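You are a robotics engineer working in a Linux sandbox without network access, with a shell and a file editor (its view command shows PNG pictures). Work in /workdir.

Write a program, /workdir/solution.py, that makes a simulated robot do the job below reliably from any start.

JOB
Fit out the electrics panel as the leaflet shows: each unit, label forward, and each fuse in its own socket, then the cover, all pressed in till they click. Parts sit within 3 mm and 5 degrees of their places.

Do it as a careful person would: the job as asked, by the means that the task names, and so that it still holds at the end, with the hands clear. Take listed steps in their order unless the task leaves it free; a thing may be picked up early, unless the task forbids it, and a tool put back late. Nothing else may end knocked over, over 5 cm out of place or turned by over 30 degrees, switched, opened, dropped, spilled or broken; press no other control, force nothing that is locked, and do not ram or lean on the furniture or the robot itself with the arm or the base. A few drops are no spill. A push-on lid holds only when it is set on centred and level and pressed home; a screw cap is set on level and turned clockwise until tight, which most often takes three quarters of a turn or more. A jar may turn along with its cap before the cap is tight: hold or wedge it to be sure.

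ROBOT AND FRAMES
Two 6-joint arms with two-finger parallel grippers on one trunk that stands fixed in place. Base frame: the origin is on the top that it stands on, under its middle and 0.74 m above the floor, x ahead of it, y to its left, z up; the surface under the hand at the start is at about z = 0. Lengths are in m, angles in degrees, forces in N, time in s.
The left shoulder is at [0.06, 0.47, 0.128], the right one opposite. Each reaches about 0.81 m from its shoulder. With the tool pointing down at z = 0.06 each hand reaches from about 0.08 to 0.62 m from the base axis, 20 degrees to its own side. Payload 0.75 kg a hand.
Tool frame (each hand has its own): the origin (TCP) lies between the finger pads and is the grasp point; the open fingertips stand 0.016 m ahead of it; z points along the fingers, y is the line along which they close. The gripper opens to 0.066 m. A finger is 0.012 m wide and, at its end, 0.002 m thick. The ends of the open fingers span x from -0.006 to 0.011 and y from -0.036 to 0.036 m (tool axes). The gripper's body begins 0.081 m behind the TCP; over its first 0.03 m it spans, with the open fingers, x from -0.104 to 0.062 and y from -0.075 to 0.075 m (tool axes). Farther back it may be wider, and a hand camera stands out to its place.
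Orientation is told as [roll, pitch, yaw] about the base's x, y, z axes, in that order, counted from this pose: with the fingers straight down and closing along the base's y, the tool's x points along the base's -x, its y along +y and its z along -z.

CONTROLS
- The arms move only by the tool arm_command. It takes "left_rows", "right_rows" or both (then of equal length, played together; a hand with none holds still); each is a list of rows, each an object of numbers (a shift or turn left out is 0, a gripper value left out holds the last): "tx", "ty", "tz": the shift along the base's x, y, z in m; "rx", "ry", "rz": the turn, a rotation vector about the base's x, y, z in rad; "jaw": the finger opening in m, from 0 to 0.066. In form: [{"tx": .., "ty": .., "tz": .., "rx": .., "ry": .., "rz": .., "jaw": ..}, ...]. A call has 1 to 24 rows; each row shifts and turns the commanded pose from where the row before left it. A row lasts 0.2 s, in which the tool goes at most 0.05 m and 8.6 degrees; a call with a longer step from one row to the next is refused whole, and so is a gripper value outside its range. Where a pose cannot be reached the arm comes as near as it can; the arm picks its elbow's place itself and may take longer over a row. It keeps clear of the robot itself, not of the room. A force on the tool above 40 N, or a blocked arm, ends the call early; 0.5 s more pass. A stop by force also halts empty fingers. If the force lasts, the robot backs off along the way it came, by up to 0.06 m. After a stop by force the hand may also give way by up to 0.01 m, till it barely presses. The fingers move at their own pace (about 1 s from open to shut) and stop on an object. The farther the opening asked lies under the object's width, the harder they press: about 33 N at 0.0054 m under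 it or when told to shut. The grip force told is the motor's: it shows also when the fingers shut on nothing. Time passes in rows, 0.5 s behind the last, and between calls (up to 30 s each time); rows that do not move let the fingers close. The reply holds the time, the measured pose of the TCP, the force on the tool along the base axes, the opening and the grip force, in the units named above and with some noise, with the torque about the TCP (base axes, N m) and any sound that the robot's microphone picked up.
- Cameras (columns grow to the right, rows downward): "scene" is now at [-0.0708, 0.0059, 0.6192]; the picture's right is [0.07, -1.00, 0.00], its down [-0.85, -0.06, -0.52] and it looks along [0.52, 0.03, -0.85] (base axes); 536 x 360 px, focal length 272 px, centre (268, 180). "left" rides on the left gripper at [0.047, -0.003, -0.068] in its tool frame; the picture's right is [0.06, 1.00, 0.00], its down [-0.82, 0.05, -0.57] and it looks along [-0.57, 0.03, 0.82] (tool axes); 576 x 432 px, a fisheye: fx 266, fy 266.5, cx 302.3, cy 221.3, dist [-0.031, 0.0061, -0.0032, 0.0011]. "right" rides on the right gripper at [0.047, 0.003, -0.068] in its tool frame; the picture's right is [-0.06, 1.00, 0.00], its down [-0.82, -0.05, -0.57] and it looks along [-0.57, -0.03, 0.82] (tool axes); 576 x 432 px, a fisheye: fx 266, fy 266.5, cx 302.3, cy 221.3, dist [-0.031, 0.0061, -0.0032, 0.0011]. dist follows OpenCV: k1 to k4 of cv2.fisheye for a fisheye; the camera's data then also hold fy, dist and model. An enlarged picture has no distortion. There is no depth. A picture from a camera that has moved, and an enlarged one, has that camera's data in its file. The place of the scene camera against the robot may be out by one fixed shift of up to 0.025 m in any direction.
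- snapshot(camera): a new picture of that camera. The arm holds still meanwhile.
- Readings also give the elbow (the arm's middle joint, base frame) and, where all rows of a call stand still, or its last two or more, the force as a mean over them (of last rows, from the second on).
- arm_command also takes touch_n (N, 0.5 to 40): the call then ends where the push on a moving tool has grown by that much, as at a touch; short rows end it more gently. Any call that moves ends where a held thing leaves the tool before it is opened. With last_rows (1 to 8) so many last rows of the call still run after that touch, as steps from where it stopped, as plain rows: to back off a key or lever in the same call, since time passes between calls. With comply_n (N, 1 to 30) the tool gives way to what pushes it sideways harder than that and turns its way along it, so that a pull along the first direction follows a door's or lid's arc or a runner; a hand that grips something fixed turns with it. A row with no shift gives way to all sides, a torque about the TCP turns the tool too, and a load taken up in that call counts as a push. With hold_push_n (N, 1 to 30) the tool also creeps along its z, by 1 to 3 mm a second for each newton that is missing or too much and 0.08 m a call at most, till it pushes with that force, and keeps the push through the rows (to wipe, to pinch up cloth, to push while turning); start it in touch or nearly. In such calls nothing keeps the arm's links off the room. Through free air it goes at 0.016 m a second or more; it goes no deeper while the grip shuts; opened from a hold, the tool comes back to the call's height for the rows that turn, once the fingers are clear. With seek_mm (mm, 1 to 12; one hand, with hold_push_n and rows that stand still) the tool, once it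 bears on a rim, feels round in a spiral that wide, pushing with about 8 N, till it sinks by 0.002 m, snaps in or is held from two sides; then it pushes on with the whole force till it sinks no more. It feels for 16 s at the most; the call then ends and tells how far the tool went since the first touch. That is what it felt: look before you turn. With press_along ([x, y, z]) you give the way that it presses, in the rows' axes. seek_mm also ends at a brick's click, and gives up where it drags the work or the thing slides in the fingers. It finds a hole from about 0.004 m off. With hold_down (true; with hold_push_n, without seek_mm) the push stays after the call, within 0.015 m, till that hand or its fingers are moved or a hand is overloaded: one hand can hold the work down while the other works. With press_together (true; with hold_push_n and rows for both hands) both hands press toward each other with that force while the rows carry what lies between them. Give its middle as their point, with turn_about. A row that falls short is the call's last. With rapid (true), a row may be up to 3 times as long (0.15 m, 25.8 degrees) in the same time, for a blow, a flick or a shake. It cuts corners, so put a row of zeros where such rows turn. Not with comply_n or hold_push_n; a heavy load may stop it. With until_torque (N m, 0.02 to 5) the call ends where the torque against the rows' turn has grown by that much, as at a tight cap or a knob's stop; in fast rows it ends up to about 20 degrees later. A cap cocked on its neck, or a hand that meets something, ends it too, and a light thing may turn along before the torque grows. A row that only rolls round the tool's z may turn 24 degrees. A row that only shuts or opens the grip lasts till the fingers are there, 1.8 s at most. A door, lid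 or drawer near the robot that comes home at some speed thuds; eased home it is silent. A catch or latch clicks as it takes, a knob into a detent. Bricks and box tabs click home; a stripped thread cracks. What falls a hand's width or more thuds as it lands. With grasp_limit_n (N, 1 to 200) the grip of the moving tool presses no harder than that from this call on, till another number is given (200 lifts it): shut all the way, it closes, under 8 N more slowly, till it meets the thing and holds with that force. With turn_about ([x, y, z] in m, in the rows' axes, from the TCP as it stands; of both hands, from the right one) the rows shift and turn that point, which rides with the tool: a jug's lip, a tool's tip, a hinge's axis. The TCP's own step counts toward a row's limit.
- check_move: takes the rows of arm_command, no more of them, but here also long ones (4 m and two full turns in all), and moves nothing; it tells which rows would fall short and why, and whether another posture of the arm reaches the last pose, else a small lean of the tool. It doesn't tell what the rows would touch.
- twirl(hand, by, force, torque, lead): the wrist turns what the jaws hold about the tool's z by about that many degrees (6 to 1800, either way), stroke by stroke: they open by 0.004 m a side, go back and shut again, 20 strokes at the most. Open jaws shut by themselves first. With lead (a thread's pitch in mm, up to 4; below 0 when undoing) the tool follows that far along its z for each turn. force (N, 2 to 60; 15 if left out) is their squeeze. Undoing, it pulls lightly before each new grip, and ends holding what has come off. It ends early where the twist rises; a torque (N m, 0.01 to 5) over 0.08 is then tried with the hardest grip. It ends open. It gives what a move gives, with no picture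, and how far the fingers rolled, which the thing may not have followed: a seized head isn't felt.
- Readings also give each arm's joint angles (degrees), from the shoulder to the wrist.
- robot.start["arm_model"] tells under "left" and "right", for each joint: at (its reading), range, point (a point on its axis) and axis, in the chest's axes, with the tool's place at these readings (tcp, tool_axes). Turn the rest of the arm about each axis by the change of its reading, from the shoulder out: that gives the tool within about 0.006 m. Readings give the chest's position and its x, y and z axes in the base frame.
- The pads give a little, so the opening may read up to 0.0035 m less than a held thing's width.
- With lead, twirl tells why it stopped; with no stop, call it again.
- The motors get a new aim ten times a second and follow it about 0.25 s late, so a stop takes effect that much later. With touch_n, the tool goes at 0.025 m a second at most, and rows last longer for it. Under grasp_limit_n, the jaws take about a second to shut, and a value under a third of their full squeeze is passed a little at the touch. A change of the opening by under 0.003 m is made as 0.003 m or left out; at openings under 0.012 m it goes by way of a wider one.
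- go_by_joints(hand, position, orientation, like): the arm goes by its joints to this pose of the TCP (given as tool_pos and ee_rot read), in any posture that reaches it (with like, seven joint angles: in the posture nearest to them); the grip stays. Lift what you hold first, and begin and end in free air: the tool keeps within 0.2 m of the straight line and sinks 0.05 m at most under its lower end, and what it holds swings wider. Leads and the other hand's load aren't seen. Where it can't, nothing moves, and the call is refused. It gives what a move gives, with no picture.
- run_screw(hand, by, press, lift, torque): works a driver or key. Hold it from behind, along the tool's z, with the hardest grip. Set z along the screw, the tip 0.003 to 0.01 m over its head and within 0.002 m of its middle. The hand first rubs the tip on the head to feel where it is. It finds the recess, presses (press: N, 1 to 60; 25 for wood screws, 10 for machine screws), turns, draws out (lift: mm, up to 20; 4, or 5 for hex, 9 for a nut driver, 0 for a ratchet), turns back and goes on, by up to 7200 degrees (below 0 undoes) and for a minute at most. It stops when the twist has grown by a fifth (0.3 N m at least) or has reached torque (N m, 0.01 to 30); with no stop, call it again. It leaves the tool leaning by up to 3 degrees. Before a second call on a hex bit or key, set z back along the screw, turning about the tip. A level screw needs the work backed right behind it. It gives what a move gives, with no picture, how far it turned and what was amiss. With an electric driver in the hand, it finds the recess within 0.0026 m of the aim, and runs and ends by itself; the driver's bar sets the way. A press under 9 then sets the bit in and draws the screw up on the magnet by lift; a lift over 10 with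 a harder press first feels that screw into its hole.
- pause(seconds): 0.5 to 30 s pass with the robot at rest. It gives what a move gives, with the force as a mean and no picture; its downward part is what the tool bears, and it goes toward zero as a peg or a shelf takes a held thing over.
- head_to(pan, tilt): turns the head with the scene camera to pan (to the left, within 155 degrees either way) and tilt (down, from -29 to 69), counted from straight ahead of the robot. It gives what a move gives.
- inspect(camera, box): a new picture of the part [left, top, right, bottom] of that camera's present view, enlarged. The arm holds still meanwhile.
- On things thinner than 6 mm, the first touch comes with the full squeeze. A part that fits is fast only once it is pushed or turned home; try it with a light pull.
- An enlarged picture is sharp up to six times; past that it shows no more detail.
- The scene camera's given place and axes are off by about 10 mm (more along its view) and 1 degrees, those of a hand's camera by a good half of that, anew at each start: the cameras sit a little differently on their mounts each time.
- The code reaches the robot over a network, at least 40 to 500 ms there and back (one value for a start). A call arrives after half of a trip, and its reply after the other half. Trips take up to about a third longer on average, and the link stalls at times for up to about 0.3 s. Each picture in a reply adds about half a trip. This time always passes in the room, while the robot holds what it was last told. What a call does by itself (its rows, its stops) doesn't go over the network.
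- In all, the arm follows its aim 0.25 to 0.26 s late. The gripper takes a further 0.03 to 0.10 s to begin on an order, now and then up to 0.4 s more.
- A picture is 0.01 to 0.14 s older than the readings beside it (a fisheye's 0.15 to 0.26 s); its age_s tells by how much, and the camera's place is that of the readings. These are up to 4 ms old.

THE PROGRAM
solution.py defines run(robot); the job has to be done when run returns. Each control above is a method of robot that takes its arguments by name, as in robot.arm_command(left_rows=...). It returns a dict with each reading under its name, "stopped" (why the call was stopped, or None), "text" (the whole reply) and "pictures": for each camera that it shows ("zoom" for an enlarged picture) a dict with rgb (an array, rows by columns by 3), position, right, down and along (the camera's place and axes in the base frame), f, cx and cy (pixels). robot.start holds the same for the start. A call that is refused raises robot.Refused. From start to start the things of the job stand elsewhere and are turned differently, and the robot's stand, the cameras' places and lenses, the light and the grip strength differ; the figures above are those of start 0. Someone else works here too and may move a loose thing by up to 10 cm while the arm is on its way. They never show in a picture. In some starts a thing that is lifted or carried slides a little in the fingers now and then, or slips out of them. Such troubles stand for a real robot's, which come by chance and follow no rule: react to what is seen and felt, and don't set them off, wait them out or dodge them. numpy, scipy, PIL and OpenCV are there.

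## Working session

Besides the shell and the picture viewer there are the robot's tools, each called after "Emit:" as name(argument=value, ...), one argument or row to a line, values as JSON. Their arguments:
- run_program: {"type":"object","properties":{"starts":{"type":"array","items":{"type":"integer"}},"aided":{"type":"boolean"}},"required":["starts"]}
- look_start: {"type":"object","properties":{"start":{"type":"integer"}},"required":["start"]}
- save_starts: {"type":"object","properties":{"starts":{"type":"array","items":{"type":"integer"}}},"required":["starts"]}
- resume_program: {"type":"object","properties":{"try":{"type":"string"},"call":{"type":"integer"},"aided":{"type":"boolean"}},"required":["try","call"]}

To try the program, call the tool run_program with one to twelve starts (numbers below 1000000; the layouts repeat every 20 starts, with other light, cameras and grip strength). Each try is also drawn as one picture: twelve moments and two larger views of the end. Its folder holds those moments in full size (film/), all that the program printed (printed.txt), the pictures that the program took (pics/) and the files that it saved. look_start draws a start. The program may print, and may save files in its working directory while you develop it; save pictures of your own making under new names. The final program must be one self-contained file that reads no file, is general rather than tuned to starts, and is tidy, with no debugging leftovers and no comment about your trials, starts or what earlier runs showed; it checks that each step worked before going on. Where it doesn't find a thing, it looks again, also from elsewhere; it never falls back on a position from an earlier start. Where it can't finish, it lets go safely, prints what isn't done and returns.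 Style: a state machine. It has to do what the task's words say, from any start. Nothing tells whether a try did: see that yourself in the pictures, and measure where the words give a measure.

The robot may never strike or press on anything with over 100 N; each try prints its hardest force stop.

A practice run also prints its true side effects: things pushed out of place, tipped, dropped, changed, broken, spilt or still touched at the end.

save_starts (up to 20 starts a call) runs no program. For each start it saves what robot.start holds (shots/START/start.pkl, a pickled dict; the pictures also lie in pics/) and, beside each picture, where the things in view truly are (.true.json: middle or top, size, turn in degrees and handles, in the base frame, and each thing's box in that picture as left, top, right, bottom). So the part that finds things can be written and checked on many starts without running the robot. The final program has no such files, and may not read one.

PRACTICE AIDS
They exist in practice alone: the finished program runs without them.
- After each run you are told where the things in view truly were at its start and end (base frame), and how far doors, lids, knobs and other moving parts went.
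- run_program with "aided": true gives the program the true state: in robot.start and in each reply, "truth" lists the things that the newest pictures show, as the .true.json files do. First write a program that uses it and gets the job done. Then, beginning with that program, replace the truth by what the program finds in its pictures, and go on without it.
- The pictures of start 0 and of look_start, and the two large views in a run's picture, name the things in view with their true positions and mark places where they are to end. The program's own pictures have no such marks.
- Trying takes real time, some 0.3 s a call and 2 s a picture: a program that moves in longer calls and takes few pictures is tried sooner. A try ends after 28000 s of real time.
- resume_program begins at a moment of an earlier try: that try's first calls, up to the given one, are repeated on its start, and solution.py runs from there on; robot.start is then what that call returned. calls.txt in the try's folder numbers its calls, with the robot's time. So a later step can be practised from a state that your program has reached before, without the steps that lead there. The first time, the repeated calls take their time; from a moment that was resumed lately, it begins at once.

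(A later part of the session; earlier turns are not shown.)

```bash
cd /workdir; cat src/a_head.py src/b_shape.py src/c_models.py src/c_parts.py
```

```text
"""Fits out the electrics panel: four units, three fuses and the fuse cover.

Cameras and parts are located by fitting solid models to the edges in enlarged pictures. The world
frame is that of the panel: origin on the table under its middle, x away from its labelled front.
"""
import collections
import copy
import enum
import functools
import itertools
import re

import cv2
import numpy as np
from scipy.optimize import least_squares
from scipy.sparse import csr_matrix
from scipy.spatial import ConvexHull
from scipy.spatial.distance import cdist
from scipy.spatial.transform import Rotation

MM = 0.001
DEG = np.pi / 180
EX, EY, EZ = np.eye(3)


# ---------------------------------------------------------------- rigid motions

def unit(v):
    v = np.asarray(v, float)
    return v / np.maximum(np.linalg.norm(v, axis=-1, keepdims=True), 1e-12)


def rot(vector):
    return cv2.Rodrigues(np.asarray(vector, float).reshape(3, 1))[0]


def rotvec(matrix):
    return Rotation.from_matrix(matrix[:3, :3]).as_rotvec()


def pose(rotation=None, place=(0, 0, 0)):
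    T = np.eye(4)
    if rotation is not None:
        T[:3, :3] = rotation
    T[:3, 3] = place
    return T


def shift(x=0.0, y=0.0, z=0.0):
    return pose(None, (x, y, z))


def turn(axis, degrees):
    return pose(rot(np.asarray(axis) * degrees * DEG))


def inv(T):
    return pose(T[:3, :3].T, -T[:3, :3].T @ T[:3, 3])


def apply(T, points):
    return np.asarray(points) @ T[:3, :3].T + T[:3, 3]


def twist(x):
    """The motion of a shift x[:3] and a turn x[3:]."""
    return pose(rot(x[3:]), x[:3])


def untwist(T):
    return np.r_[T[:3, 3], rotvec(T)]


def gap(A, B):
    """Distance (m) and angle (degrees) between two poses."""
    return np.linalg.norm(A[:3, 3] - B[:3, 3]), np.linalg.norm(rotvec(inv(A) @ B)) / DEG


def angle(a, b):
    return np.arccos(np.clip(unit(a) @ unit(b), -1, 1)) / DEG


def area(x0, x1, y0, y1):
    return [(x, y, z) for x in (x0, x1) for y in (y0, y1) for z in (0, 0.03)]


def on_table(eye, point):
    """Where the line of sight through a point meets the table."""
    return eye + (point - eye) * eye[2] / (eye[2] - point[2])


def weights(shift_mm, turn_deg):
    """Information matrix of a pose known to these tolerances (one number or one for each axis)."""
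    sigma = np.r_[np.broadcast_to(shift_mm, 3) * MM, np.broadcast_to(turn_deg, 3) * DEG]
    return np.diag(sigma ** -2.0)


def adjoint(T):
    """Takes a small motion told in frame T to the same motion told in T's parent frame."""
    R, p = T[:3, :3], T[:3, 3]
    A = np.zeros((6, 6))
    A[:3, :3] = A[3:, 3:] = R
    A[:3, 3:] = np.cross(p, R.T).T
    return A


# ---------------------------------------------------------------- solid models

class Solid:
    """A convex piece of a model: the hull of its corners (mm), in one colour."""

    def __init__(self, corners, colour, trust=1.0):
        self.corners = np.asarray(corners, float) * MM
        self.colour, self.trust = np.asarray(colour, float), trust
        hull = ConvexHull(self.corners)
        _, first, face = np.unique(np.round(hull.equations, 6) + 0.0, axis=0, return_index=True, return_inverse=True)
        self.planes = hull.equations[first]
        face = face.ravel()
        self.edges = []
        for i, around in enumerate(hull.neighbors):
            for k, j in enumerate(around):
                if i < j and face[i] != face[j]:
                    a, b = self.corners[np.delete(hull.simplices[i], k)]
                    self.edges.append(np.r_[a, b, self.planes[face[i], :3], self.planes[face[j], :3], trust])


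def prism(outline, z0, z1, colour, trust=1.0):
    return Solid([(x, y, z) for x, y in outline for z in (z0, z1)], colour, trust)


def box(x0, x1, y0, y1, z0, z1, colour, trust=1.0):
    return prism(itertools.product((x0, x1), (y0, y1)), z0, z1, colour, trust)


def rounded(x, y, half_x, half_y, radius, steps=4):
    """Outline of a rectangle with round corners, or of a circle."""
    points = []
    for quarter, (sx, sy) in enumerate(((1, 1), (-1, 1), (-1, -1), (1, -1))):
        for a in (quarter + np.linspace(0, 1, steps + 1)) * np.pi / 2:
            points.append((x + sx * (half_x - radius) + radius * np.cos(a),
                           y + sy * (half_y - radius) + radius * np.sin(a)))
    return np.unique(np.round(points, 9), axis=0)


class Shape:
    """A rigid body made of solids. Edges of solids with no trust only hide others."""

    def __init__(self, solids):
        self.solids = solids
        self.planes = np.vstack([s.planes for s in solids]).astype(np.float32)
        counts = [len(s.planes) for s in solids]
        self.first = np.cumsum([0] + counts[:-1])
        self.owner = np.repeat(np.arange(len(solids)), counts)
        self.colours = np.array([s.colour for s in solids])
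        self.corners = np.vstack([s.corners for s in solids])
        self.low, self.high = self.corners.min(0), self.corners.max(0)
        self.edges = np.array([e for s in solids for e in s.edges if s.trust > 0]).reshape(-1, 13)

    def dots(self):
        """Points along all edges, for telling how near another body is."""
        edges = np.array([e for s in self.solids for e in s.edges])
        dots = [np.linspace(e[:3], e[3:6], int(min(np.linalg.norm(e[3:6] - e[:3]) / 0.004, 30)) + 2) for e in edges]
        dots = np.vstack(dots)
        return dots[np.unique(np.round(dots / 0.001), axis=0, return_index=True)[1]]

    def cast(self, origin, rays):
        """For rays from one origin: the distance to the first hit (inf if none) and the plane hit."""
        depth, plane = np.full(len(rays), np.inf), np.zeros(len(rays), int)
        with np.errstate(divide="ignore", invalid="ignore"):
            a, b = (self.low - 1e-5 - origin) / rays, (self.high + 1e-5 - origin) / rays
            near = np.flatnonzero(np.minimum(a, b).max(1) <= np.maximum(a, b).min(1))
            if len(near) == 0:
                return depth, plane
            height = self.planes[:, :3] @ origin.astype(np.float32) + self.planes[:, 3]
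            slope = self.planes[:, :3] @ rays[near].T.astype(np.float32)
            t = -height[:, None] / slope
        entering = np.where(slope < 0, t, -np.inf)
        enter = np.maximum.reduceat(entering, self.first)
        leave = np.minimum.reduceat(np.where(slope > 0, t, np.inf), self.first)
        enter = np.where((enter <= leave) & (enter > 0), enter, np.inf)
        solid, column = enter.argmin(0), np.arange(len(near))
        depth[near] = enter[solid, column]
        plane[near] = np.where(self.owner[:, None] == solid, entering, -np.inf).argmax(0)
        return depth, plane

    def distance(self, points):
        """About how far each point lies outside the body; negative inside."""
        return np.maximum.reduceat(self.planes[:, :3] @ points.T.astype(np.float32) + self.planes[:, 3:], self.first).min(0)


def clearance(body, others, enough):
    """The gap between a (shape, pose) pair and the nearest of the others, but no more than enough."""
    gap_left = enough
    for other in others:
        M = inv(other[1]) @ body[1]
        a, b = body[0], other[0]
        centre, half = apply(M, (a.low + a.high) / 2), np.abs(M[:3, :3]) @ (a.high - a.low) / 2
        if (np.abs(centre - (b.low + b.high) / 2) > half + (b.high - b.low) / 2 + gap_left).any():
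            continue
        for dots, shape in ((apply(M, a.dots), b), (apply(inv(M), b.dots), a)):
            reach = max(gap_left, 0)
            dots = dots[((dots > shape.low - reach) & (dots < shape.high + reach)).all(1)]
            if len(dots):
                gap_left = min(gap_left, float(shape.distance(dots).min()))
    return gap_left


def trace(bodies, origin, rays):
    """Casts rays at (shape, pose) pairs. Gives the distance, body, colour and normal of each first hit."""
    depth, which = np.full(len(rays), np.inf), np.full(len(rays), -1)
    colour, normal = np.zeros((len(rays), 3)), np.zeros((len(rays), 3))
    for k, (shape, T) in enumerate(bodies):
        R = T[:3, :3]
        d, plane = shape.cast((origin - T[:3, 3]) @ R, rays @ R)
        hit = d < depth
        plane = plane[hit]
        depth[hit], which[hit] = d[hit], k
        colour[hit] = shape.colours[shape.owner[plane]]
        normal[hit] = shape.planes[plane, :3] @ R.T
    return depth, which, colour, normal



# ---------------------------------------------------------------- the things in the room (mm)

WOOD, BROWN, GREY, SLATE, NAVY = (185, 150, 105), (115, 75, 45), (130, 130, 132), (85, 85, 90), (65, 88, 120)
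IVORY, BLACK, RUBBER, PAPER = (225, 220, 208), (45, 45, 47), (38, 38, 40), (215, 210, 205)
RED, BLUE, YELLOW, ORANGE = (210, 60, 55), (60, 110, 210), (230, 200, 50), (225, 120, 50)
BOARD_TOP, DECK_TOP, SOCKET_TOP = 14, 40, 53
HERE = np.eye(4)


def collar(x, y, half_x, half_y, wall, z0, z1, colour, chamfer=0.0, slot=0.0):
    """Four walls round a hole, the front one with a slot for a key."""
    profile = [(0, z0), (0, z1), (wall, z0), (wall - chamfer, z1), (wall, z1 - chamfer)]
    sides = [((1, 1), (1, -1)), ((1, 1), (-1, 1)), ((1, -1), (-1, -1))] + ([] if slot else [((-1, 1), (-1, -1))])
    walls = [[(x + i * (half_x - d), y + j * (half_y - d), z) for d, z in profile for i, j in side] for side in sides]
    if slot:
        walls += [[(x - half_x + d, y + j * v, z) for d, z in profile for v in (slot, half_y - d)] for j in (1, -1)]
    return [Solid(corners, colour) for corners in walls]


def slab(x, y, half_x, half_y, z0, z1, colour, trust=1.0):
    return box(x - half_x, x + half_x, y - half_y, y + half_y, z0, z1, colour, trust)


def make_panel():
    solids = [prism(rounded(0, 0, 70, 112, 8), BOARD_TOP, 23.8, NAVY), prism(rounded(0, 0, 61, 104, 5), 23, DECK_TOP, SLATE, 0),
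              box(60, 71, -35, 98, 22, 38, BLACK, 0), slab(-22, -36, 16.5, 42.5, DECK_TOP, 44.7, BLACK, 0.5),
              prism(rounded(-22, -36, 14, 40, 2, 2), DECK_TOP, 51.9, BLACK, 0.5)]
    for x, y, half_x, half_y in ((30, 62, 10.5, 18.5), (30, -14, 11.5, 14.5), (30, -74, 12.5, 12.5), (-26, 68, 9, 11.5)):
        solids += collar(x, y, half_x, half_y, 3.2, DECK_TOP, SOCKET_TOP, IVORY, 1.2, 2.4)
    for y, colour in ((-10, RED), (-36, BLUE), (-62, YELLOW)):
        solids += [slab(-22, y, 10.4, 3.7, 51, 51.95, IVORY), slab(-48, y, 5.5, 9, DECK_TOP - 1, DECK_TOP + 0.1, colour)]
    return Shape(solids)


TABLE = (Shape([box(-600, 500, -750, 750, -40, 0, GREY, 0)]), HERE)
WALL = (Shape([box(385, 450, -900, 900, -40, 700, BLACK, 0)]), HERE)
BOARD = (Shape([slab(0, 0, 139.6, 299.7, 0, BOARD_TOP - 0.4, WOOD)]), HERE)
PANEL = (make_panel(), HERE)
NESTS = [(Shape(collar(*nest, 5.2, BOARD_TOP - 0.4, 26.7, BROWN)), HERE)
         for nest in ((60, 180, 16.1, 16.8), (-15, 245, 15.1, 17.1), (60, -205, 20.8, 15.1), (-25, -255, 13.8, 13.6))]
HOLDERS = [(Shape(collar(x, y, 12.8, 6.1, 5.2, BOARD_TOP - 0.4, 25.9, BROWN)), HERE) for x, y in ((-80, -160), (-15, 165), (-80, -205))]
STANDS = [shift(*(holder.low + holder.high)[:2] / 2, 0.0195) for holder, _ in HOLDERS]
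FIXTURES = [TABLE, BOARD, PANEL] + NESTS + HOLDERS
STATION = Shape([solid for shape, _ in FIXTURES for solid in shape.solids])
LEAFLET = Shape([Solid([(x + d, y, z) for x, z in ((0, 0), (135, 265)) for y in (-210, 210) for d in (0, 3)], PAPER)])
MAST = Solid([(x, y, z) for x, z in ((-100, 0), (22, 0), (22, 130), (-10, 340), (-100, 340)) for y in (-22, 22)], BLACK, 0)
TRUNK = [Shape([MAST, prism(rounded(0, 0, 50, 50, 50, 3), 0, 20, BLACK, 0)])] + [
    Shape([prism(rounded(60, y, 112, 112, 66, 1), 0, 20, BLACK, 0), prism(rounded(60, y, 72, 72, 72, 3), 0, 110, BLACK, 0)])
    for y in (-470, 470)]


def finger_solids(opening):
    solids = []
    for side in (1, -1):
        tip = [(x, y, 16) for x in (-1.5, 8.5) for y in (-0.1, 1.5)] + [(x, y, -35) for x in (-20.6, 18.2) for y in (5.1, 24.6)]
        root = [(x, y, z) for x0, x1, z in ((-22, 19, -32), (-29, 31, -48), (-26, 28, -62), (-25, 20, -81))
                for x in (x0, x1) for y in (4.6 if z > -40 else 1.5, 25)]
        for corners, trust in ((tip, 1), (root, 0)):
            solids.append(Solid([(x, side * (y + opening / 2), z) for x, y, z in corners], RUBBER, trust))
    return solids


@functools.cache
def fingers_at(tenths):
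    return Shape(finger_solids(tenths / 10))


def fingers(opening):
    """The two fingers in the tool frame at an opening in m."""
    return fingers_at(int(round(opening / MM * 10)))


PALM = Shape([box(-26, 26, -75, 75, -112, -81, RUBBER, 0), box(-35, 30, -38, 38, -150, -100, RUBBER, 0),
              box(20, 66, -16, 16, -95, -58, RUBBER, 0), box(-114, -58, -27, 27, -142, -92, RUBBER, 0),
              box(-75, -20, -18, 18, -148, -112, RUBBER, 0)])
# The upper arm, the two halves of the forearm and the wrist, each in the frame of the joint that it follows.
LINKS = {1: Shape([box(-25, 25, -32, 32, 130, 320, RUBBER, 0)]), 2: Shape([box(-25, 25, -32, 32, -25, 200, RUBBER, 0)]),
         3: Shape([box(-24, 24, -42, 42, 0, 118, RUBBER, 0)]), 4: Shape([box(-35, 35, -32, 32, -18, 65, RUBBER, 0)])}


ALLOY, CLEAR, STEEL, COBALT = (140, 140, 145), (140, 142, 144), (170, 170, 170), (65, 105, 190)


def bevelled(half_x, half_y, z0, z1, bevel, colour):
    return Solid([(i * (half_x - a), j * (half_y - b), z) for i in (1, -1) for j in (1, -1)
                  for a, b, c in bevel * (1 - np.eye(3)) for z in (z0 + c, z1 - c)], colour)


def plug(half_x, half_y):
    """A plug with its key rib in front."""
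    corners = [(i * (half_x - d), j * (half_y - d), z) for i in (1, -1) for j in (1, -1) for d, z in ((1, -0.2), (0, 0.8), (0, 12.5))]
    return [Solid(corners, IVORY), box(-half_x - 2.3, -half_x + 1, -1.5, 1.5, 1, 12.5, IVORY)]


def label(depth, half_y, z0, z1):
    return box(-depth - 0.15, -depth + 0.5, -half_y, half_y, z0, z1, PAPER)


class Part:
    """A thing to be fitted. Its frame lies in the middle of its underside, with z up and the label toward -x.

    half_size and heights give the body that the fingers may take (mm); folds is the number of turns about z
    in which that body looks the same.
    """

    def __init__(self, name, colour, solids, seat, half_size, heights, folds=2, keyed=False, travel=12):
        self.name, self.colour, self.shape, self.keyed = name, colour, Shape(solids), keyed
        self.seat, self.travel = shift(*np.array(seat) * MM), travel * MM
        self.half_size, self.heights = np.array(half_size) * MM, np.array(heights) * MM
        self.twins = [turn(EZ, 360 * k / folds) for k in range(folds)]
        self.middle = (self.shape.low + self.shape.high) / 2
        self.radius = np.linalg.norm(self.shape.corners - self.middle, axis=1).max()
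        self.clear, self.round = colour == CLEAR, folds > 4
        self.stands = [] if keyed or self.clear else STANDS
        self.flip = shift(z=self.heights.sum()) @ turn(EY, 180)
        self.label = next((solid.corners for solid in solids if tuple(solid.colour) == PAPER), None)


def make_parts():
    fins = [slab(0, y, 12, 1.08, 12, 52, ALLOY, 1 if abs(y) > 20 else 0.4) for y in range(-21, 22, 6)]
    can = Solid([(x, y, z) for r, z in ((15, 12), (15, 42), (13, 44)) for x, y in rounded(0, 0, r, r, r, 7)], ORANGE)
    parts = [
        Part("ignition unit", COBALT, [bevelled(12, 28, 12, 56, 1.0, COBALT), label(12, 22.3, 29, 45.2)] + plug(7.1, 15.1),
             (30, 62, 41), (12, 28), (12, 56), keyed=True),
        Part("voltage regulator", ALLOY, fins + [slab(0, 0, 8, 21, 12, 52, ALLOY), label(12, 11.1, 15.6, 25.8)] + plug(8.1, 11.1),
             (30, -14, 41), (12, 22), (12, 52), keyed=True),
        Part("starter relay", BLACK, [bevelled(14, 14, 12, 40, 1.0, BLACK), label(14, 11.1, 22, 34.2)] + plug(9.1, 9.1),
             (30, -74, 41), (14, 14), (12, 40), 4, keyed=True),
        Part("flasher relay", ORANGE, [can] + plug(5.6, 8.1), (-26, 68, 41), (15, 15), (12, 44), 12, keyed=True)]
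    for name, colour, y in (("red", RED, -10), ("blue", BLUE, -36), ("yellow", YELLOW, -62)):
        body = Solid([(x, y, z) for x, z in rounded(0, 13, 9.5, 6.5, 0.9, 3) for y in (-2.5, 2.5)], colour)
        solids = [body] + [slab(x, 0, 2.5, 0.4, 0, 7, STEEL, 0.5) for x in (-4.5, 4.5)]
        parts.append(Part(name + " fuse", colour, solids, (-22, y, 45.5), (9.5, 2.5), (6.5, 19.5), travel=6.5))
        # Seen edge on, only the short edges tell where along its length a fuse is.
        edges = parts[-1].shape.edges
        edges[np.abs(edges[:, 1] - edges[:, 4]) > 0.004, 12] = 3
    shell = [slab(0, 0, 16.5, 42.5, 0, 24, CLEAR), slab(0, 0, 14.5, 40.5, 0, 22, CLEAR, 0.7)]
    return parts + [Part("fuse cover", CLEAR, shell, (-22, -36, 45), (16.5, 42.5), (0, 24), travel=7)]


PARTS = make_parts()
# The strokes of the word FLASH on the round unit's top, in mm to the right and upward.
STROKES = (((-8.8, -1.5), (-8.8, 1.75), (-6.5, 1.75)), ((-8.8, 0.1), (-6.6, 0.1)), ((-5.3, 1.9), (-5.3, -1.4), (-3, -1.4)),
           ((-2, -1.5), (-0.55, 1.8), (0.9, -1.5)), ((-1.5, -0.4), (0.4, -0.4)),
           ((4.3, 1.2), (3.2, 1.8), (2.1, 1.1), (3.2, 0.2), (4.4, -0.6), (3.2, -1.4), (2, -0.8)),
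           ((5.9, 1.9), (5.9, -1.5)), ((8.7, 1.9), (8.7, -1.5)), ((5.9, 0.2), (8.7, 0.2)))
LETTERING = np.vstack([np.linspace(a, b, 6) for stroke in STROKES for a, b in itertools.pairwise(stroke)])[:, ::-1] * (1, -1)
```

```bash
cd /workdir; sed -n 1,400p src/d_vision.py
```

```text
# ---------------------------------------------------------------- fitting models to pictures

VIVID = 0.6


class View:
    """An enlarged picture. T is the camera's pose in the world, told is what the robot read for it."""

    def __init__(self, picture):
        self.rgb = picture["rgb"].astype(np.float32)
        self.f, self.centre = float(picture["f"]), np.array([picture["cx"], picture["cy"]]) - 0.5
        self.size = np.array(self.rgb.shape[1::-1])
        u, _, vt = np.linalg.svd(np.array([picture["right"], picture["down"], picture["along"]]).T)
        self.told = pose(u @ vt, picture["position"])
        self.T = self.told.copy()
        self.smooth = cv2.GaussianBlur(self.rgb, (0, 0), 0.7)
        self.maps, self.cast, self.arm, self.change = {}, np.zeros(3), None, None

    def project(self, points):
        c = apply(inv(self.T), points)
        return self.centre + self.f * c[..., :2] / np.maximum(c[..., 2:], 1e-4)

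    def rays(self, pixels):
        flat = (np.asarray(pixels, float) - self.centre) / self.f
        return unit(np.concatenate([flat, np.ones(flat.shape[:-1] + (1,))], -1)) @ self.T[:3, :3].T

    def holds(self, pixels, margin=0):
        return ((pixels >= margin) & (pixels <= self.size - 1 - margin)).all(-1)

    def sample(self, pixels):
        pixels = pixels.astype(np.float32)
        return cv2.remap(self.smooth, pixels[..., 0], pixels[..., 1], cv2.INTER_LINEAR, borderMode=cv2.BORDER_REPLICATE)

    def direction_maps(self, step):
        """For eight directions, how well an edge of that normal shows near each pixel of the picture shrunk by step."""
        if step not in self.maps:
            gx, gy = (cv2.Sobel(self.smooth, cv2.CV_32F, *d) / 8 for d in ((1, 0), (0, 1)))
            xx, yy, xy = (gx * gx).mean(2), (gy * gy).mean(2), (gx * gy).mean(2)
            size = np.hypot(xx - yy, 2 * xy) + 1e-6
            strength = size / (size + 9.0)
            maps = []
            for a in np.arange(8) * np.pi / 4:
                m = strength * np.maximum((np.cos(a) * (xx - yy) + np.sin(a) * 2 * xy) / size, 0) ** 2
                m = cv2.dilate(m.astype(np.float32), np.ones((step + 1, step + 1), np.uint8), anchor=(step // 2, step // 2))
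                m = cv2.GaussianBlur(m[::step, ::step], (0, 0), 0.6)
                maps.append(m - 0.7 * cv2.GaussianBlur(m, (0, 0), 4))
            self.maps[step] = np.array(maps)
        return self.maps[step]


def tones(rgb):
    """Colours as two logarithmic ratios and a logarithmic brightness."""
    r, g, b = np.moveaxis(np.log(np.asarray(rgb, np.float32) + 6), -1, 0)
    return np.stack([r - g, b - g, (r + g + b) / 3], -1)


def lit(colour, normal):
    """The look of a face under light from above."""
    return colour * (0.62 + 0.38 * normal[:, 2:])


class Outline:
    """Points on those edges of a body that a view should show, with the colours expected on both sides."""

    def __init__(self, view, shape, T, others, spacing, see_through=False):
        eye = view.T[:3, 3]
        e = shape.edges
        towards = apply(inv(T), eye) - (e[:, :3] + e[:, 3:6]) / 2
        front_a, front_b = (towards * e[:, 6:9]).sum(1) > 0, (towards * e[:, 9:12]).sum(1) > 0
        bend = (e[:, 6:9] * e[:, 9:12]).sum(1)
        crease = bend < 0.85
        chosen = np.flatnonzero((front_a != front_b) | (front_a & crease) | (see_through & crease))
        a, b = e[chosen, :3], e[chosen, 3:6]
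        length = np.linalg.norm(view.project(apply(T, a)) - view.project(apply(T, b)), axis=1)
        dither = (np.arange(len(a)) * 0.618) % 1
        count = np.minimum(length / spacing + dither, 1500 / spacing).astype(int)
        row = np.repeat(np.arange(len(a)), count)
        part = (np.arange(len(row)) - np.repeat(np.cumsum(count) - count, count) + 0.5) / count[row]
        local = a[row] + part[:, None] * (b - a)[row]
        points = apply(T, local)
        pixels = view.project(points)
        keep = view.holds(pixels, 3) & ((points - eye) @ view.T[:3, 2] > 0.02)
        row, local, points, pixels = row[keep], local[keep], points[keep], pixels[keep]
        tangent = unit(view.project(apply(T, local + 1e-4 * unit(b - a)[row])) - pixels)
        normal = tangent[:, ::-1] * (1, -1)
        n = len(row)
        rays = view.rays(np.vstack([pixels - 0.25 * normal, pixels + 0.25 * normal]))
        depth, which, colour, facing = trace(([] if see_through else [(shape, T)]) + list(others), eye, rays)
        distance = np.linalg.norm(points - eye, axis=1)
        depth += 0.0004 + np.minimum(0.6 * np.tile(distance, 2) / view.f / (np.abs((facing * rays).sum(1)) + 1e-6), 0.004)
        keep = np.minimum(depth[:n], depth[n:]) > distance
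        look = lit(colour, facing)
        if see_through:
            look[:] = 0
        else:
            keep &= (np.abs(colour[:n] - colour[n:]).max(1) > 1) | ((facing[:n] * facing[n:]).sum(1) < 0.85)
        self.local, self.pixels, self.normal = local[keep], pixels[keep], normal[keep]
        self.edge = chosen[row[keep]]
        self.trust = (e[:, 12] * np.where(front_a & front_b & (bend > 0.6), 0.3, 1))[self.edge]
        self.sides = np.stack([look[:n], look[n:]], 1)[keep]
        self.known = ((which[:n] >= 0) & (which[n:] >= 0))[keep]
        self.view = view

    def measure(self, reach, width=1.5):
        """Looks along each normal for the four likeliest edges: their offsets (px) and how well they fit."""
        steps = np.arange(-reach - 2, reach + 3)
        line = self.pixels[:, None] + steps[:, None] * self.normal[:, None]
        tangent = self.normal[:, None, ::-1] * (1, -1)
        profile = sum(self.view.sample(line + k * tangent) for k in (-width, 0, width)) / 3
        slope = profile[:, 2:] - profile[:, :-2]
        expected = self.sides[:, 1] - self.sides[:, 0]
        contrast = np.linalg.norm(expected, axis=1)
        size = np.linalg.norm(slope, axis=2) + 1e-6
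        agree = (slope * unit(expected)[:, None]).sum(2) / size
        sure = (np.clip((contrast - 25) / 50, 0, 1) * self.known)[:, None]
        level = (4.0 + 0.09 * contrast * self.known)[:, None]
        left, mid, right = size[:, :-2], size[:, 1:-1], size[:, 2:]
        fits = mid ** 2 / (mid ** 2 + level ** 2) * (1 - sure + sure * np.clip(0.3 + agree[:, 1:-1], 0, 1))
        fits *= (mid >= left) & (mid > right)
        hues = tones(self.sides)[..., :2]
        for side, shown in enumerate((profile[:, :-4], profile[:, 4:])):
            vivid = np.flatnonzero((hues[:, side] ** 2).sum(1) > VIVID)
            hue = hues[vivid, side, None]
            fits[vivid] *= np.clip(2 * (tones(shown[vivid])[..., :2] * hue).sum(2) / (hue ** 2).sum(2), 0.1, 1)
        offset = steps[2:-2] + 0.5 * (left - right) / np.minimum(left - 2 * mid + right, -1e-6)
        best = np.argsort(-fits * np.exp(-0.5 * (steps[2:-2] / reach) ** 2), axis=1)[:, :4]
        self.fits = np.take_along_axis(fits, best, 1)
        self.offsets = np.where(self.fits > 0, np.take_along_axis(offset, best, 1), 0)

    def residuals(self, T, blur):
        """Distance to the edge that each point most likely belongs to, and the weight of that match."""
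        moved = ((self.view.project(apply(T, self.local)) - self.pixels) * self.normal).sum(1)
        error = self.offsets - moved[:, None]
        likely = self.fits * np.exp(-0.5 * (error / blur) ** 2)
        total = likely.sum(1)
        return (likely * error).sum(1) / (total + 1e-9), self.trust * total / (total + 0.2), likely.max(1)

    def jacobian(self, T):
        """Motion (px) of each point along its normal for small motions of the body in its own frame."""
        M = inv(self.view.T) @ T
        c = apply(M, self.local)
        g = np.c_[self.normal, -(self.normal * c[:, :2]).sum(1) / c[:, 2]] * (self.view.f / c[:, 2:]) @ M[:3, :3]
        return np.c_[g, np.cross(self.local, g)]


class Fit:
    """A fitted pose, the share of its edges that were found and the information that they gave."""

    def __init__(self, T, score=0.0, count=0, info=None):
        self.T, self.score, self.count = T, score, count
        self.info = np.zeros((6, 6)) if info is None else info


def fit_pose(views, shape, T, others=(), prior=None, reaches=(8, 3), spacing=4.0, see_through=False):
    """Moves a body till its edges lie on those in the views. prior is (pose, information in the body's frame)."""
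    centre, stiffness = prior or (T, weights(20, 20))
    result = Fit(T)
    for reach in reaches:
        outlines = [Outline(v, shape, T, others, spacing, see_through) for v in views]
        outlines = [o for o in outlines if len(o.pixels) >= 6]
        if not outlines:
            return Fit(T)
        for o in outlines:
            o.measure(reach, 4.0 if see_through else 1.5)
        for blur in np.geomspace(max(reach / 2, 1.0), max(reach / 6, 0.9), 6):
            info, pull, found = np.zeros((6, 6)), np.zeros(6), []
            for o in outlines:
                error, weight, match = o.residuals(T, blur)
                weight = weight / (blur ** 2 * max(1.0, weight.sum() / 60))
                J = o.jacobian(T)
                info += J.T @ (J * weight[:, None])
                pull += J.T @ (error * weight)
                found.append((match @ o.trust, o.trust.sum()))
            T = T @ twist(np.linalg.solve(info + stiffness, pull + stiffness @ untwist(inv(T) @ centre)))
        matched, count = np.sum(found, 0)
        result = Fit(T, matched / count, count, info)
    return result


def slide(view, outline, reach, step):
    """Slides an outline over the picture. Gives the map of how well it matches, with no shift at its middle."""
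    maps = view.direction_maps(step)
    r = int(np.ceil(reach / step))
    maps = np.pad(maps, ((0, 0), (r + 1, r + 1), (r + 1, r + 1)))
    windows = np.lib.stride_tricks.sliding_window_view(maps, (2 * r + 1, 2 * r + 1), (1, 2))
    direction = np.round(np.arctan2(outline.normal[:, 1], outline.normal[:, 0]) / (np.pi / 8)).astype(int) % 8
    u, v = (np.round(outline.pixels / step).astype(int) + 1).T
    return np.tensordot(outline.trust / outline.trust.sum(), windows[direction, v, u], 1)


def best_shifts(scores, step, count):
    """The highest peaks of a map made by slide, as (score, shift in px)."""
    scores = scores.astype(np.float32)
    v, u = np.nonzero(scores >= cv2.dilate(scores, np.ones((5, 5), np.uint8)))
    order = np.argsort(-scores[v, u])[:count]
    return [(scores[v[k], u[k]], (np.array([u[k], v[k]]) - len(scores) // 2) * step) for k in order]


def swing(view, pixel, offset):
    """The turn of the world about the camera that takes what shows at a pixel to pixel + offset."""
    a, b = view.rays([pixel, pixel + offset])
    R, eye = rot(np.cross(a, b)), view.T[:3, 3]
    return pose(R, eye - R @ eye)



def place_camera(views, others, known, reaches):
    """Fits the pose that these views share to the station. known is the information on it, in the camera's frame."""
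    T = views[0].T
    A = adjoint(inv(T))
    fit = fit_pose(views, STATION, HERE, others, (HERE, A.T @ known @ A), reaches, 5.0)
    A = adjoint(T)
    return Fit(inv(fit.T) @ T, fit.score, fit.count, A.T @ fit.info @ A)


def locate(view, others):
    """Like place_camera, for a view whose pose may be out by centimetres and several degrees."""
    guess, candidates, fits = view.T, [], []
    for roll, move in itertools.product((-6, -2, 2, 6), [(0, 0, 0), *itertools.product((-0.016, 0.016), repeat=3)]):
        view.T = guess @ shift(*move) @ turn(EZ, roll)
        outline = Outline(view, STATION, HERE, others, 6)
        if len(outline.pixels) > 20:
            candidates += [(score, inv(swing(view, outline.pixels.mean(0), offset)) @ view.T)
                           for score, offset in best_shifts(slide(view, outline, 84, 4), 4, 2)]
    for _, view.T in sorted(candidates, key=lambda c: -c[0])[:12]:
        fits.append(place_camera([view], others, weights(20, 8), (20, 14, 9, 5, 3)))
        if fits[-1].score > 0.62:
            break
    view.T = guess
    return max(fits, key=lambda fit: fit.score, default=Fit(guess))


# ---------------------------------------------------------------- finding loose parts

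PATCH, CELL, SPAN, SLACK, NORMALS = 250, 5, 16, 8, 12
PINNED = 0.0001  # A fuse is too small for its size in a picture to tell its distance, which is kept to this tolerance.


def balance(view, others):
    """Sets how a view's tones differ from the models', judged by the board and the table that it shows."""
    pixels = np.mgrid[0.03:1:0.047, 0.03:1:0.047].reshape(2, -1).T * view.size
    _, which, colour, normal = trace([TABLE, BOARD] + list(others), view.T[:3, 3], view.rays(pixels))
    ground = ((which == 0) | (which == 1)) & (normal[:, 2] > 0.9)
    if ground.sum() > 30:
        view.cast = np.median(tones(view.sample(pixels[None, ground])[0]) - tones(colour[ground]), 0)


def likeness(seen, colour):
    """How likely these tones are on a surface of that colour."""
    want = tones(colour)
    error = (seen - want).astype(np.float32)
    spread = 0.09 + 0.13 * np.hypot(*want[:2])
    along = error[..., :2] @ unit(want[:2]).astype(np.float32)
    hue = (error[..., :2] ** 2).sum(-1) - 0.6 * along ** 2 * (spread > 0.12)
    shade = (error[..., 2] + 0.15) / np.where(error[..., 2] > -0.15, 0.35, 0.45)
    return np.exp(-0.5 * (hue / spread ** 2 + shade ** 2))


def pixel_grid(view, step=1):
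    return np.mgrid[:view.size[1]:step, :view.size[0]:step][::-1].transpose(1, 2, 0)


def body_map(view, bodies):
    """Which of the bodies each pixel should show (-1 for none), and in what colour."""
    rays = view.rays(pixel_grid(view, 3) + 1)
    maps = trace(bodies, view.T[:3, 3], rays.reshape(-1, 3))[1:3]
    return [m.reshape(rays.shape[:2] + m.shape[1:]).repeat(3, 0).repeat(3, 1)[:view.size[1], :view.size[0]] for m in maps]


def colour_maps(part, view, known):
    """The chances that each pixel shows the part's body, and its plug or label. known starts with the fixtures."""
    which, colour = body_map(view, known)
    if part.clear:
        # Seen through the clear cover, wood and table are a little less red. Other things merely look changed.
        red = tones(cv2.GaussianBlur(view.rgb, (0, 0), 2))[..., 0]
        tint = np.full(red.shape, 0.2, np.float32)
        if view.change:
            tint = np.clip(view.change.sample(view.change.project(view.T[:3, 3] + view.rays(pixel_grid(view)))) / 0.1 - 0.5, 0, 1)
        for ground, drop in ((0, 0.022), (1, 0.07)):
            where = cv2.erode((which == ground).astype(np.uint8), np.ones((9, 9), np.uint8)) > 0
            if where.any():
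                tint[where] = np.clip((np.percentile(red[where], 60) - red[where]) / drop - 0.2, 0, 1)
        return tint, tint * 0
    seen = tones(view.smooth) - view.cast
    body, ivory = likeness(seen, part.colour), likeness(seen, IVORY)
    total = body + ivory + likeness(seen, WOOD) + likeness(seen, GREY) + 0.3 * likeness(seen, BROWN) + 0.03
    body *= 1 - cv2.dilate((np.abs(colour - part.colour).max(2) < 25).astype(np.uint8) * (which > 1), np.ones((5, 5), np.uint8))
    return (body / total).astype(np.float32), (ivory / total).astype(np.float32)


def facing(view, point, scale):
    """A square part of a view, redrawn as by a camera that looks straight at a point, at a scale in m a pixel."""
    eye = view.T[:3, 3]
    along = unit(point - eye)
    right = unit(np.cross(view.T[:3, 1], along))
    f, middle = np.linalg.norm(point - eye) / scale, PATCH / 2
    patch = View(dict(rgb=np.zeros((PATCH, PATCH, 3)), f=f, cx=middle, cy=middle, position=eye, right=right,
                      down=np.cross(along, right), along=along))
    pixels = view.project(eye + patch.rays(pixel_grid(patch))).astype(np.float32)
    blurred = cv2.GaussianBlur(view.rgb, (0, 0), max(0.45 * view.f / f, 0.3))
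    patch.rgb = cv2.remap(blurred, pixels[..., 0], pixels[..., 1], cv2.INTER_LINEAR, borderMode=cv2.BORDER_REPLICATE)
    patch.smooth, patch.cast, patch.change = cv2.GaussianBlur(patch.rgb, (0, 0), 0.6), view.cast, view.change
    return patch


def normal_bins(normals):
    return np.round(np.arctan2(normals[..., 1], normals[..., 0]) / np.pi * NORMALS).astype(int) % NORMALS


def edge_maps(view, level, length):
    """For each of a fan of normals, how surely a straight edge shows at each pixel."""
    v, u = np.mgrid[-2 * length:2 * length + 1, -2 * length:2 * length + 1]
    sizes = []
    for a in np.arange(NORMALS) * np.pi / NORMALS:
        across, along = u * np.cos(a) + v * np.sin(a), v * np.cos(a) - u * np.sin(a)
        sharp, soft = (across * np.exp(-0.5 * ((across / width) ** 2 + (along / length) ** 2)) for width in (0.9, 2.5))
        kernel = sharp / (sharp * across).sum() - soft / (soft * across).sum()
        sizes.append((cv2.filter2D(view.rgb, -1, kernel) ** 2).mean(2))
    sizes = np.array(sizes)
    around = np.array([cv2.dilate(sizes.max(0), np.ones((5, 5), np.uint8))])
    return sizes / (sizes + level ** 2) * (sizes / (around + 1e-6)) ** 2


def blank_known(maps, view, bodies):
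    """Wipes the edges of known bodies from edge maps."""
    known = np.zeros(maps.shape, np.uint8)
    for k, body in enumerate(bodies):
        outline = Outline(view, *body, bodies[:k] + bodies[k + 1:], 2)
        u, v = np.round(outline.pixels).astype(int).T
        for spread in (-1, 0, 1):
            known[(normal_bins(outline.normal) + spread) % NORMALS, v, u] = 1
    return maps * (1 - np.array([cv2.dilate(m, np.ones((7, 7), np.uint8)) for m in known]))


@functools.lru_cache(maxsize=3)
def templates(part, distance):
    """A part as seen from all round: its poses in the camera's frame, and the weight that each gives to each clue."""
    scale, side = part.radius / (SPAN - 1) / CELL, 2 * SPAN + 1
    camera = View(dict(rgb=np.zeros((PATCH, PATCH, 3)), f=distance / scale, cx=PATCH / 2, cy=PATCH / 2,
                       position=np.zeros(3), right=EX, down=EY, along=EZ))
    grid = np.mgrid[-SPAN:SPAN + 1, -SPAN:SPAN + 1][::-1].reshape(2, -1).T
    rolls = np.arange(36) * 10 * DEG
    poses, columns, values = [], [], []
    for k in range(360):
        tilt, heading = np.arccos(1 - (2 * k + 1) / 360), k * 2.39996 % (2 * np.pi)
        if heading > np.pi and not part.keyed:
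            continue
        T = shift(z=distance) @ spin(1, tilt) @ spin(2, heading) @ shift(*-part.middle)
        outline = Outline(camera, part.shape, T, (), 6, part.clear)
        _, hit, colour, _ = trace([(part.shape, T)], np.zeros(3), camera.rays(camera.centre + grid * CELL))
        inside = (hit == 0).reshape(side, side).astype(np.uint8)
        rim = (cv2.dilate(inside, np.ones((5, 5), np.uint8)) > cv2.dilate(inside, np.ones((3, 3), np.uint8))).ravel()
        body = (hit == 0) & (colour == part.colour).all(1)
        pale = (hit == 0) & ~body
        even = grid.sum(1) % 2 == 0
        areas = [(body & even, NORMALS, 0.5), (rim & even, NORMALS, -0.5), (pale, NORMALS + 1, 0.3 * min(pale.sum() / 25, 1)),
                 (rim & ~even, NORMALS + 1, -0.3)]
        spots = np.vstack([(outline.pixels - camera.centre) / CELL] + [grid[mask] for mask, _, _ in areas])
        weight = np.concatenate([outline.trust / outline.trust.sum()] + [np.full(m.sum(), w / max(m.sum(), 1)) for m, _, w in areas])
        plain = np.concatenate([np.full(m.sum(), channel) for m, channel, _ in areas])
        for R in spin(2, rolls):
            u, v = np.clip(np.round(spots @ R[:2, :2].T).astype(int) + SPAN, 0, side - 1).T
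            columns.append(((np.r_[normal_bins(outline.normal @ R[:2, :2].T), plain] * side + v) * side + u).astype(np.int16))
            values.append(weight)
            poses.append(R @ T)
    matrix = csr_matrix((np.concatenate(values, dtype=np.float32), np.concatenate(columns), np.cumsum([0, *map(len, values)])),
                        (len(poses), (NORMALS + 2) * side * side))
    return np.array(poses), matrix


def alike(part, A, B, distance, degrees, strict=False):
    """Whether two poses of a part differ by less than that. Its look-alike turns count only if strict."""
    twins = part.twins[:1] if strict else part.twins
    return (np.linalg.norm(apply(A, part.middle) - apply(B, part.middle)) < distance
            and max(np.trace((A @ twin)[:3, :3].T @ B[:3, :3]) for twin in twins) > 1 + 2 * np.cos(degrees * DEG))


def patch_for(part, view, point, known):
    """The part of a view round a point at the scale of a part's templates, with its colour maps."""
    patch = facing(view, point, part.radius / (SPAN - 1) / CELL)
    patch.colours = colour_maps(part, patch, known)
    return patch


def guess_poses(part, patch, point, known, count):
    """The poses of a part near a point that match a patch best."""
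    maps = blank_known(edge_maps(patch, 0.7 if part.clear else 1.5, 4), patch, known)
    maps = [cv2.GaussianBlur(cv2.dilate(m, np.ones((CELL, CELL), np.uint8)), (0, 0), 1.5) for m in maps]
    maps = [m - cv2.blur(m, (41, 41)) for m in maps] + [cv2.blur(m, (CELL, CELL)) for m in patch.colours]
    cells = PATCH // 2 + CELL * np.arange(-SPAN - SLACK, SPAN + SLACK + 1)
    maps = np.array(maps, np.float32)[:, cells[:, None], cells]
    shifts = 2 * SLACK + 1
    clues = np.lib.stride_tricks.sliding_window_view(maps, (shifts, shifts), (1, 2)).reshape(-1, shifts * shifts)
    distance = np.linalg.norm(point - patch.T[:3, 3])
    near = 0.14 if distance < 0.28 else 0.6
    poses, matrix = templates(part, near)
    scores = matrix @ clues
    guesses = []
    for k in np.argsort(-scores.max(1))[:30 * count]:
```

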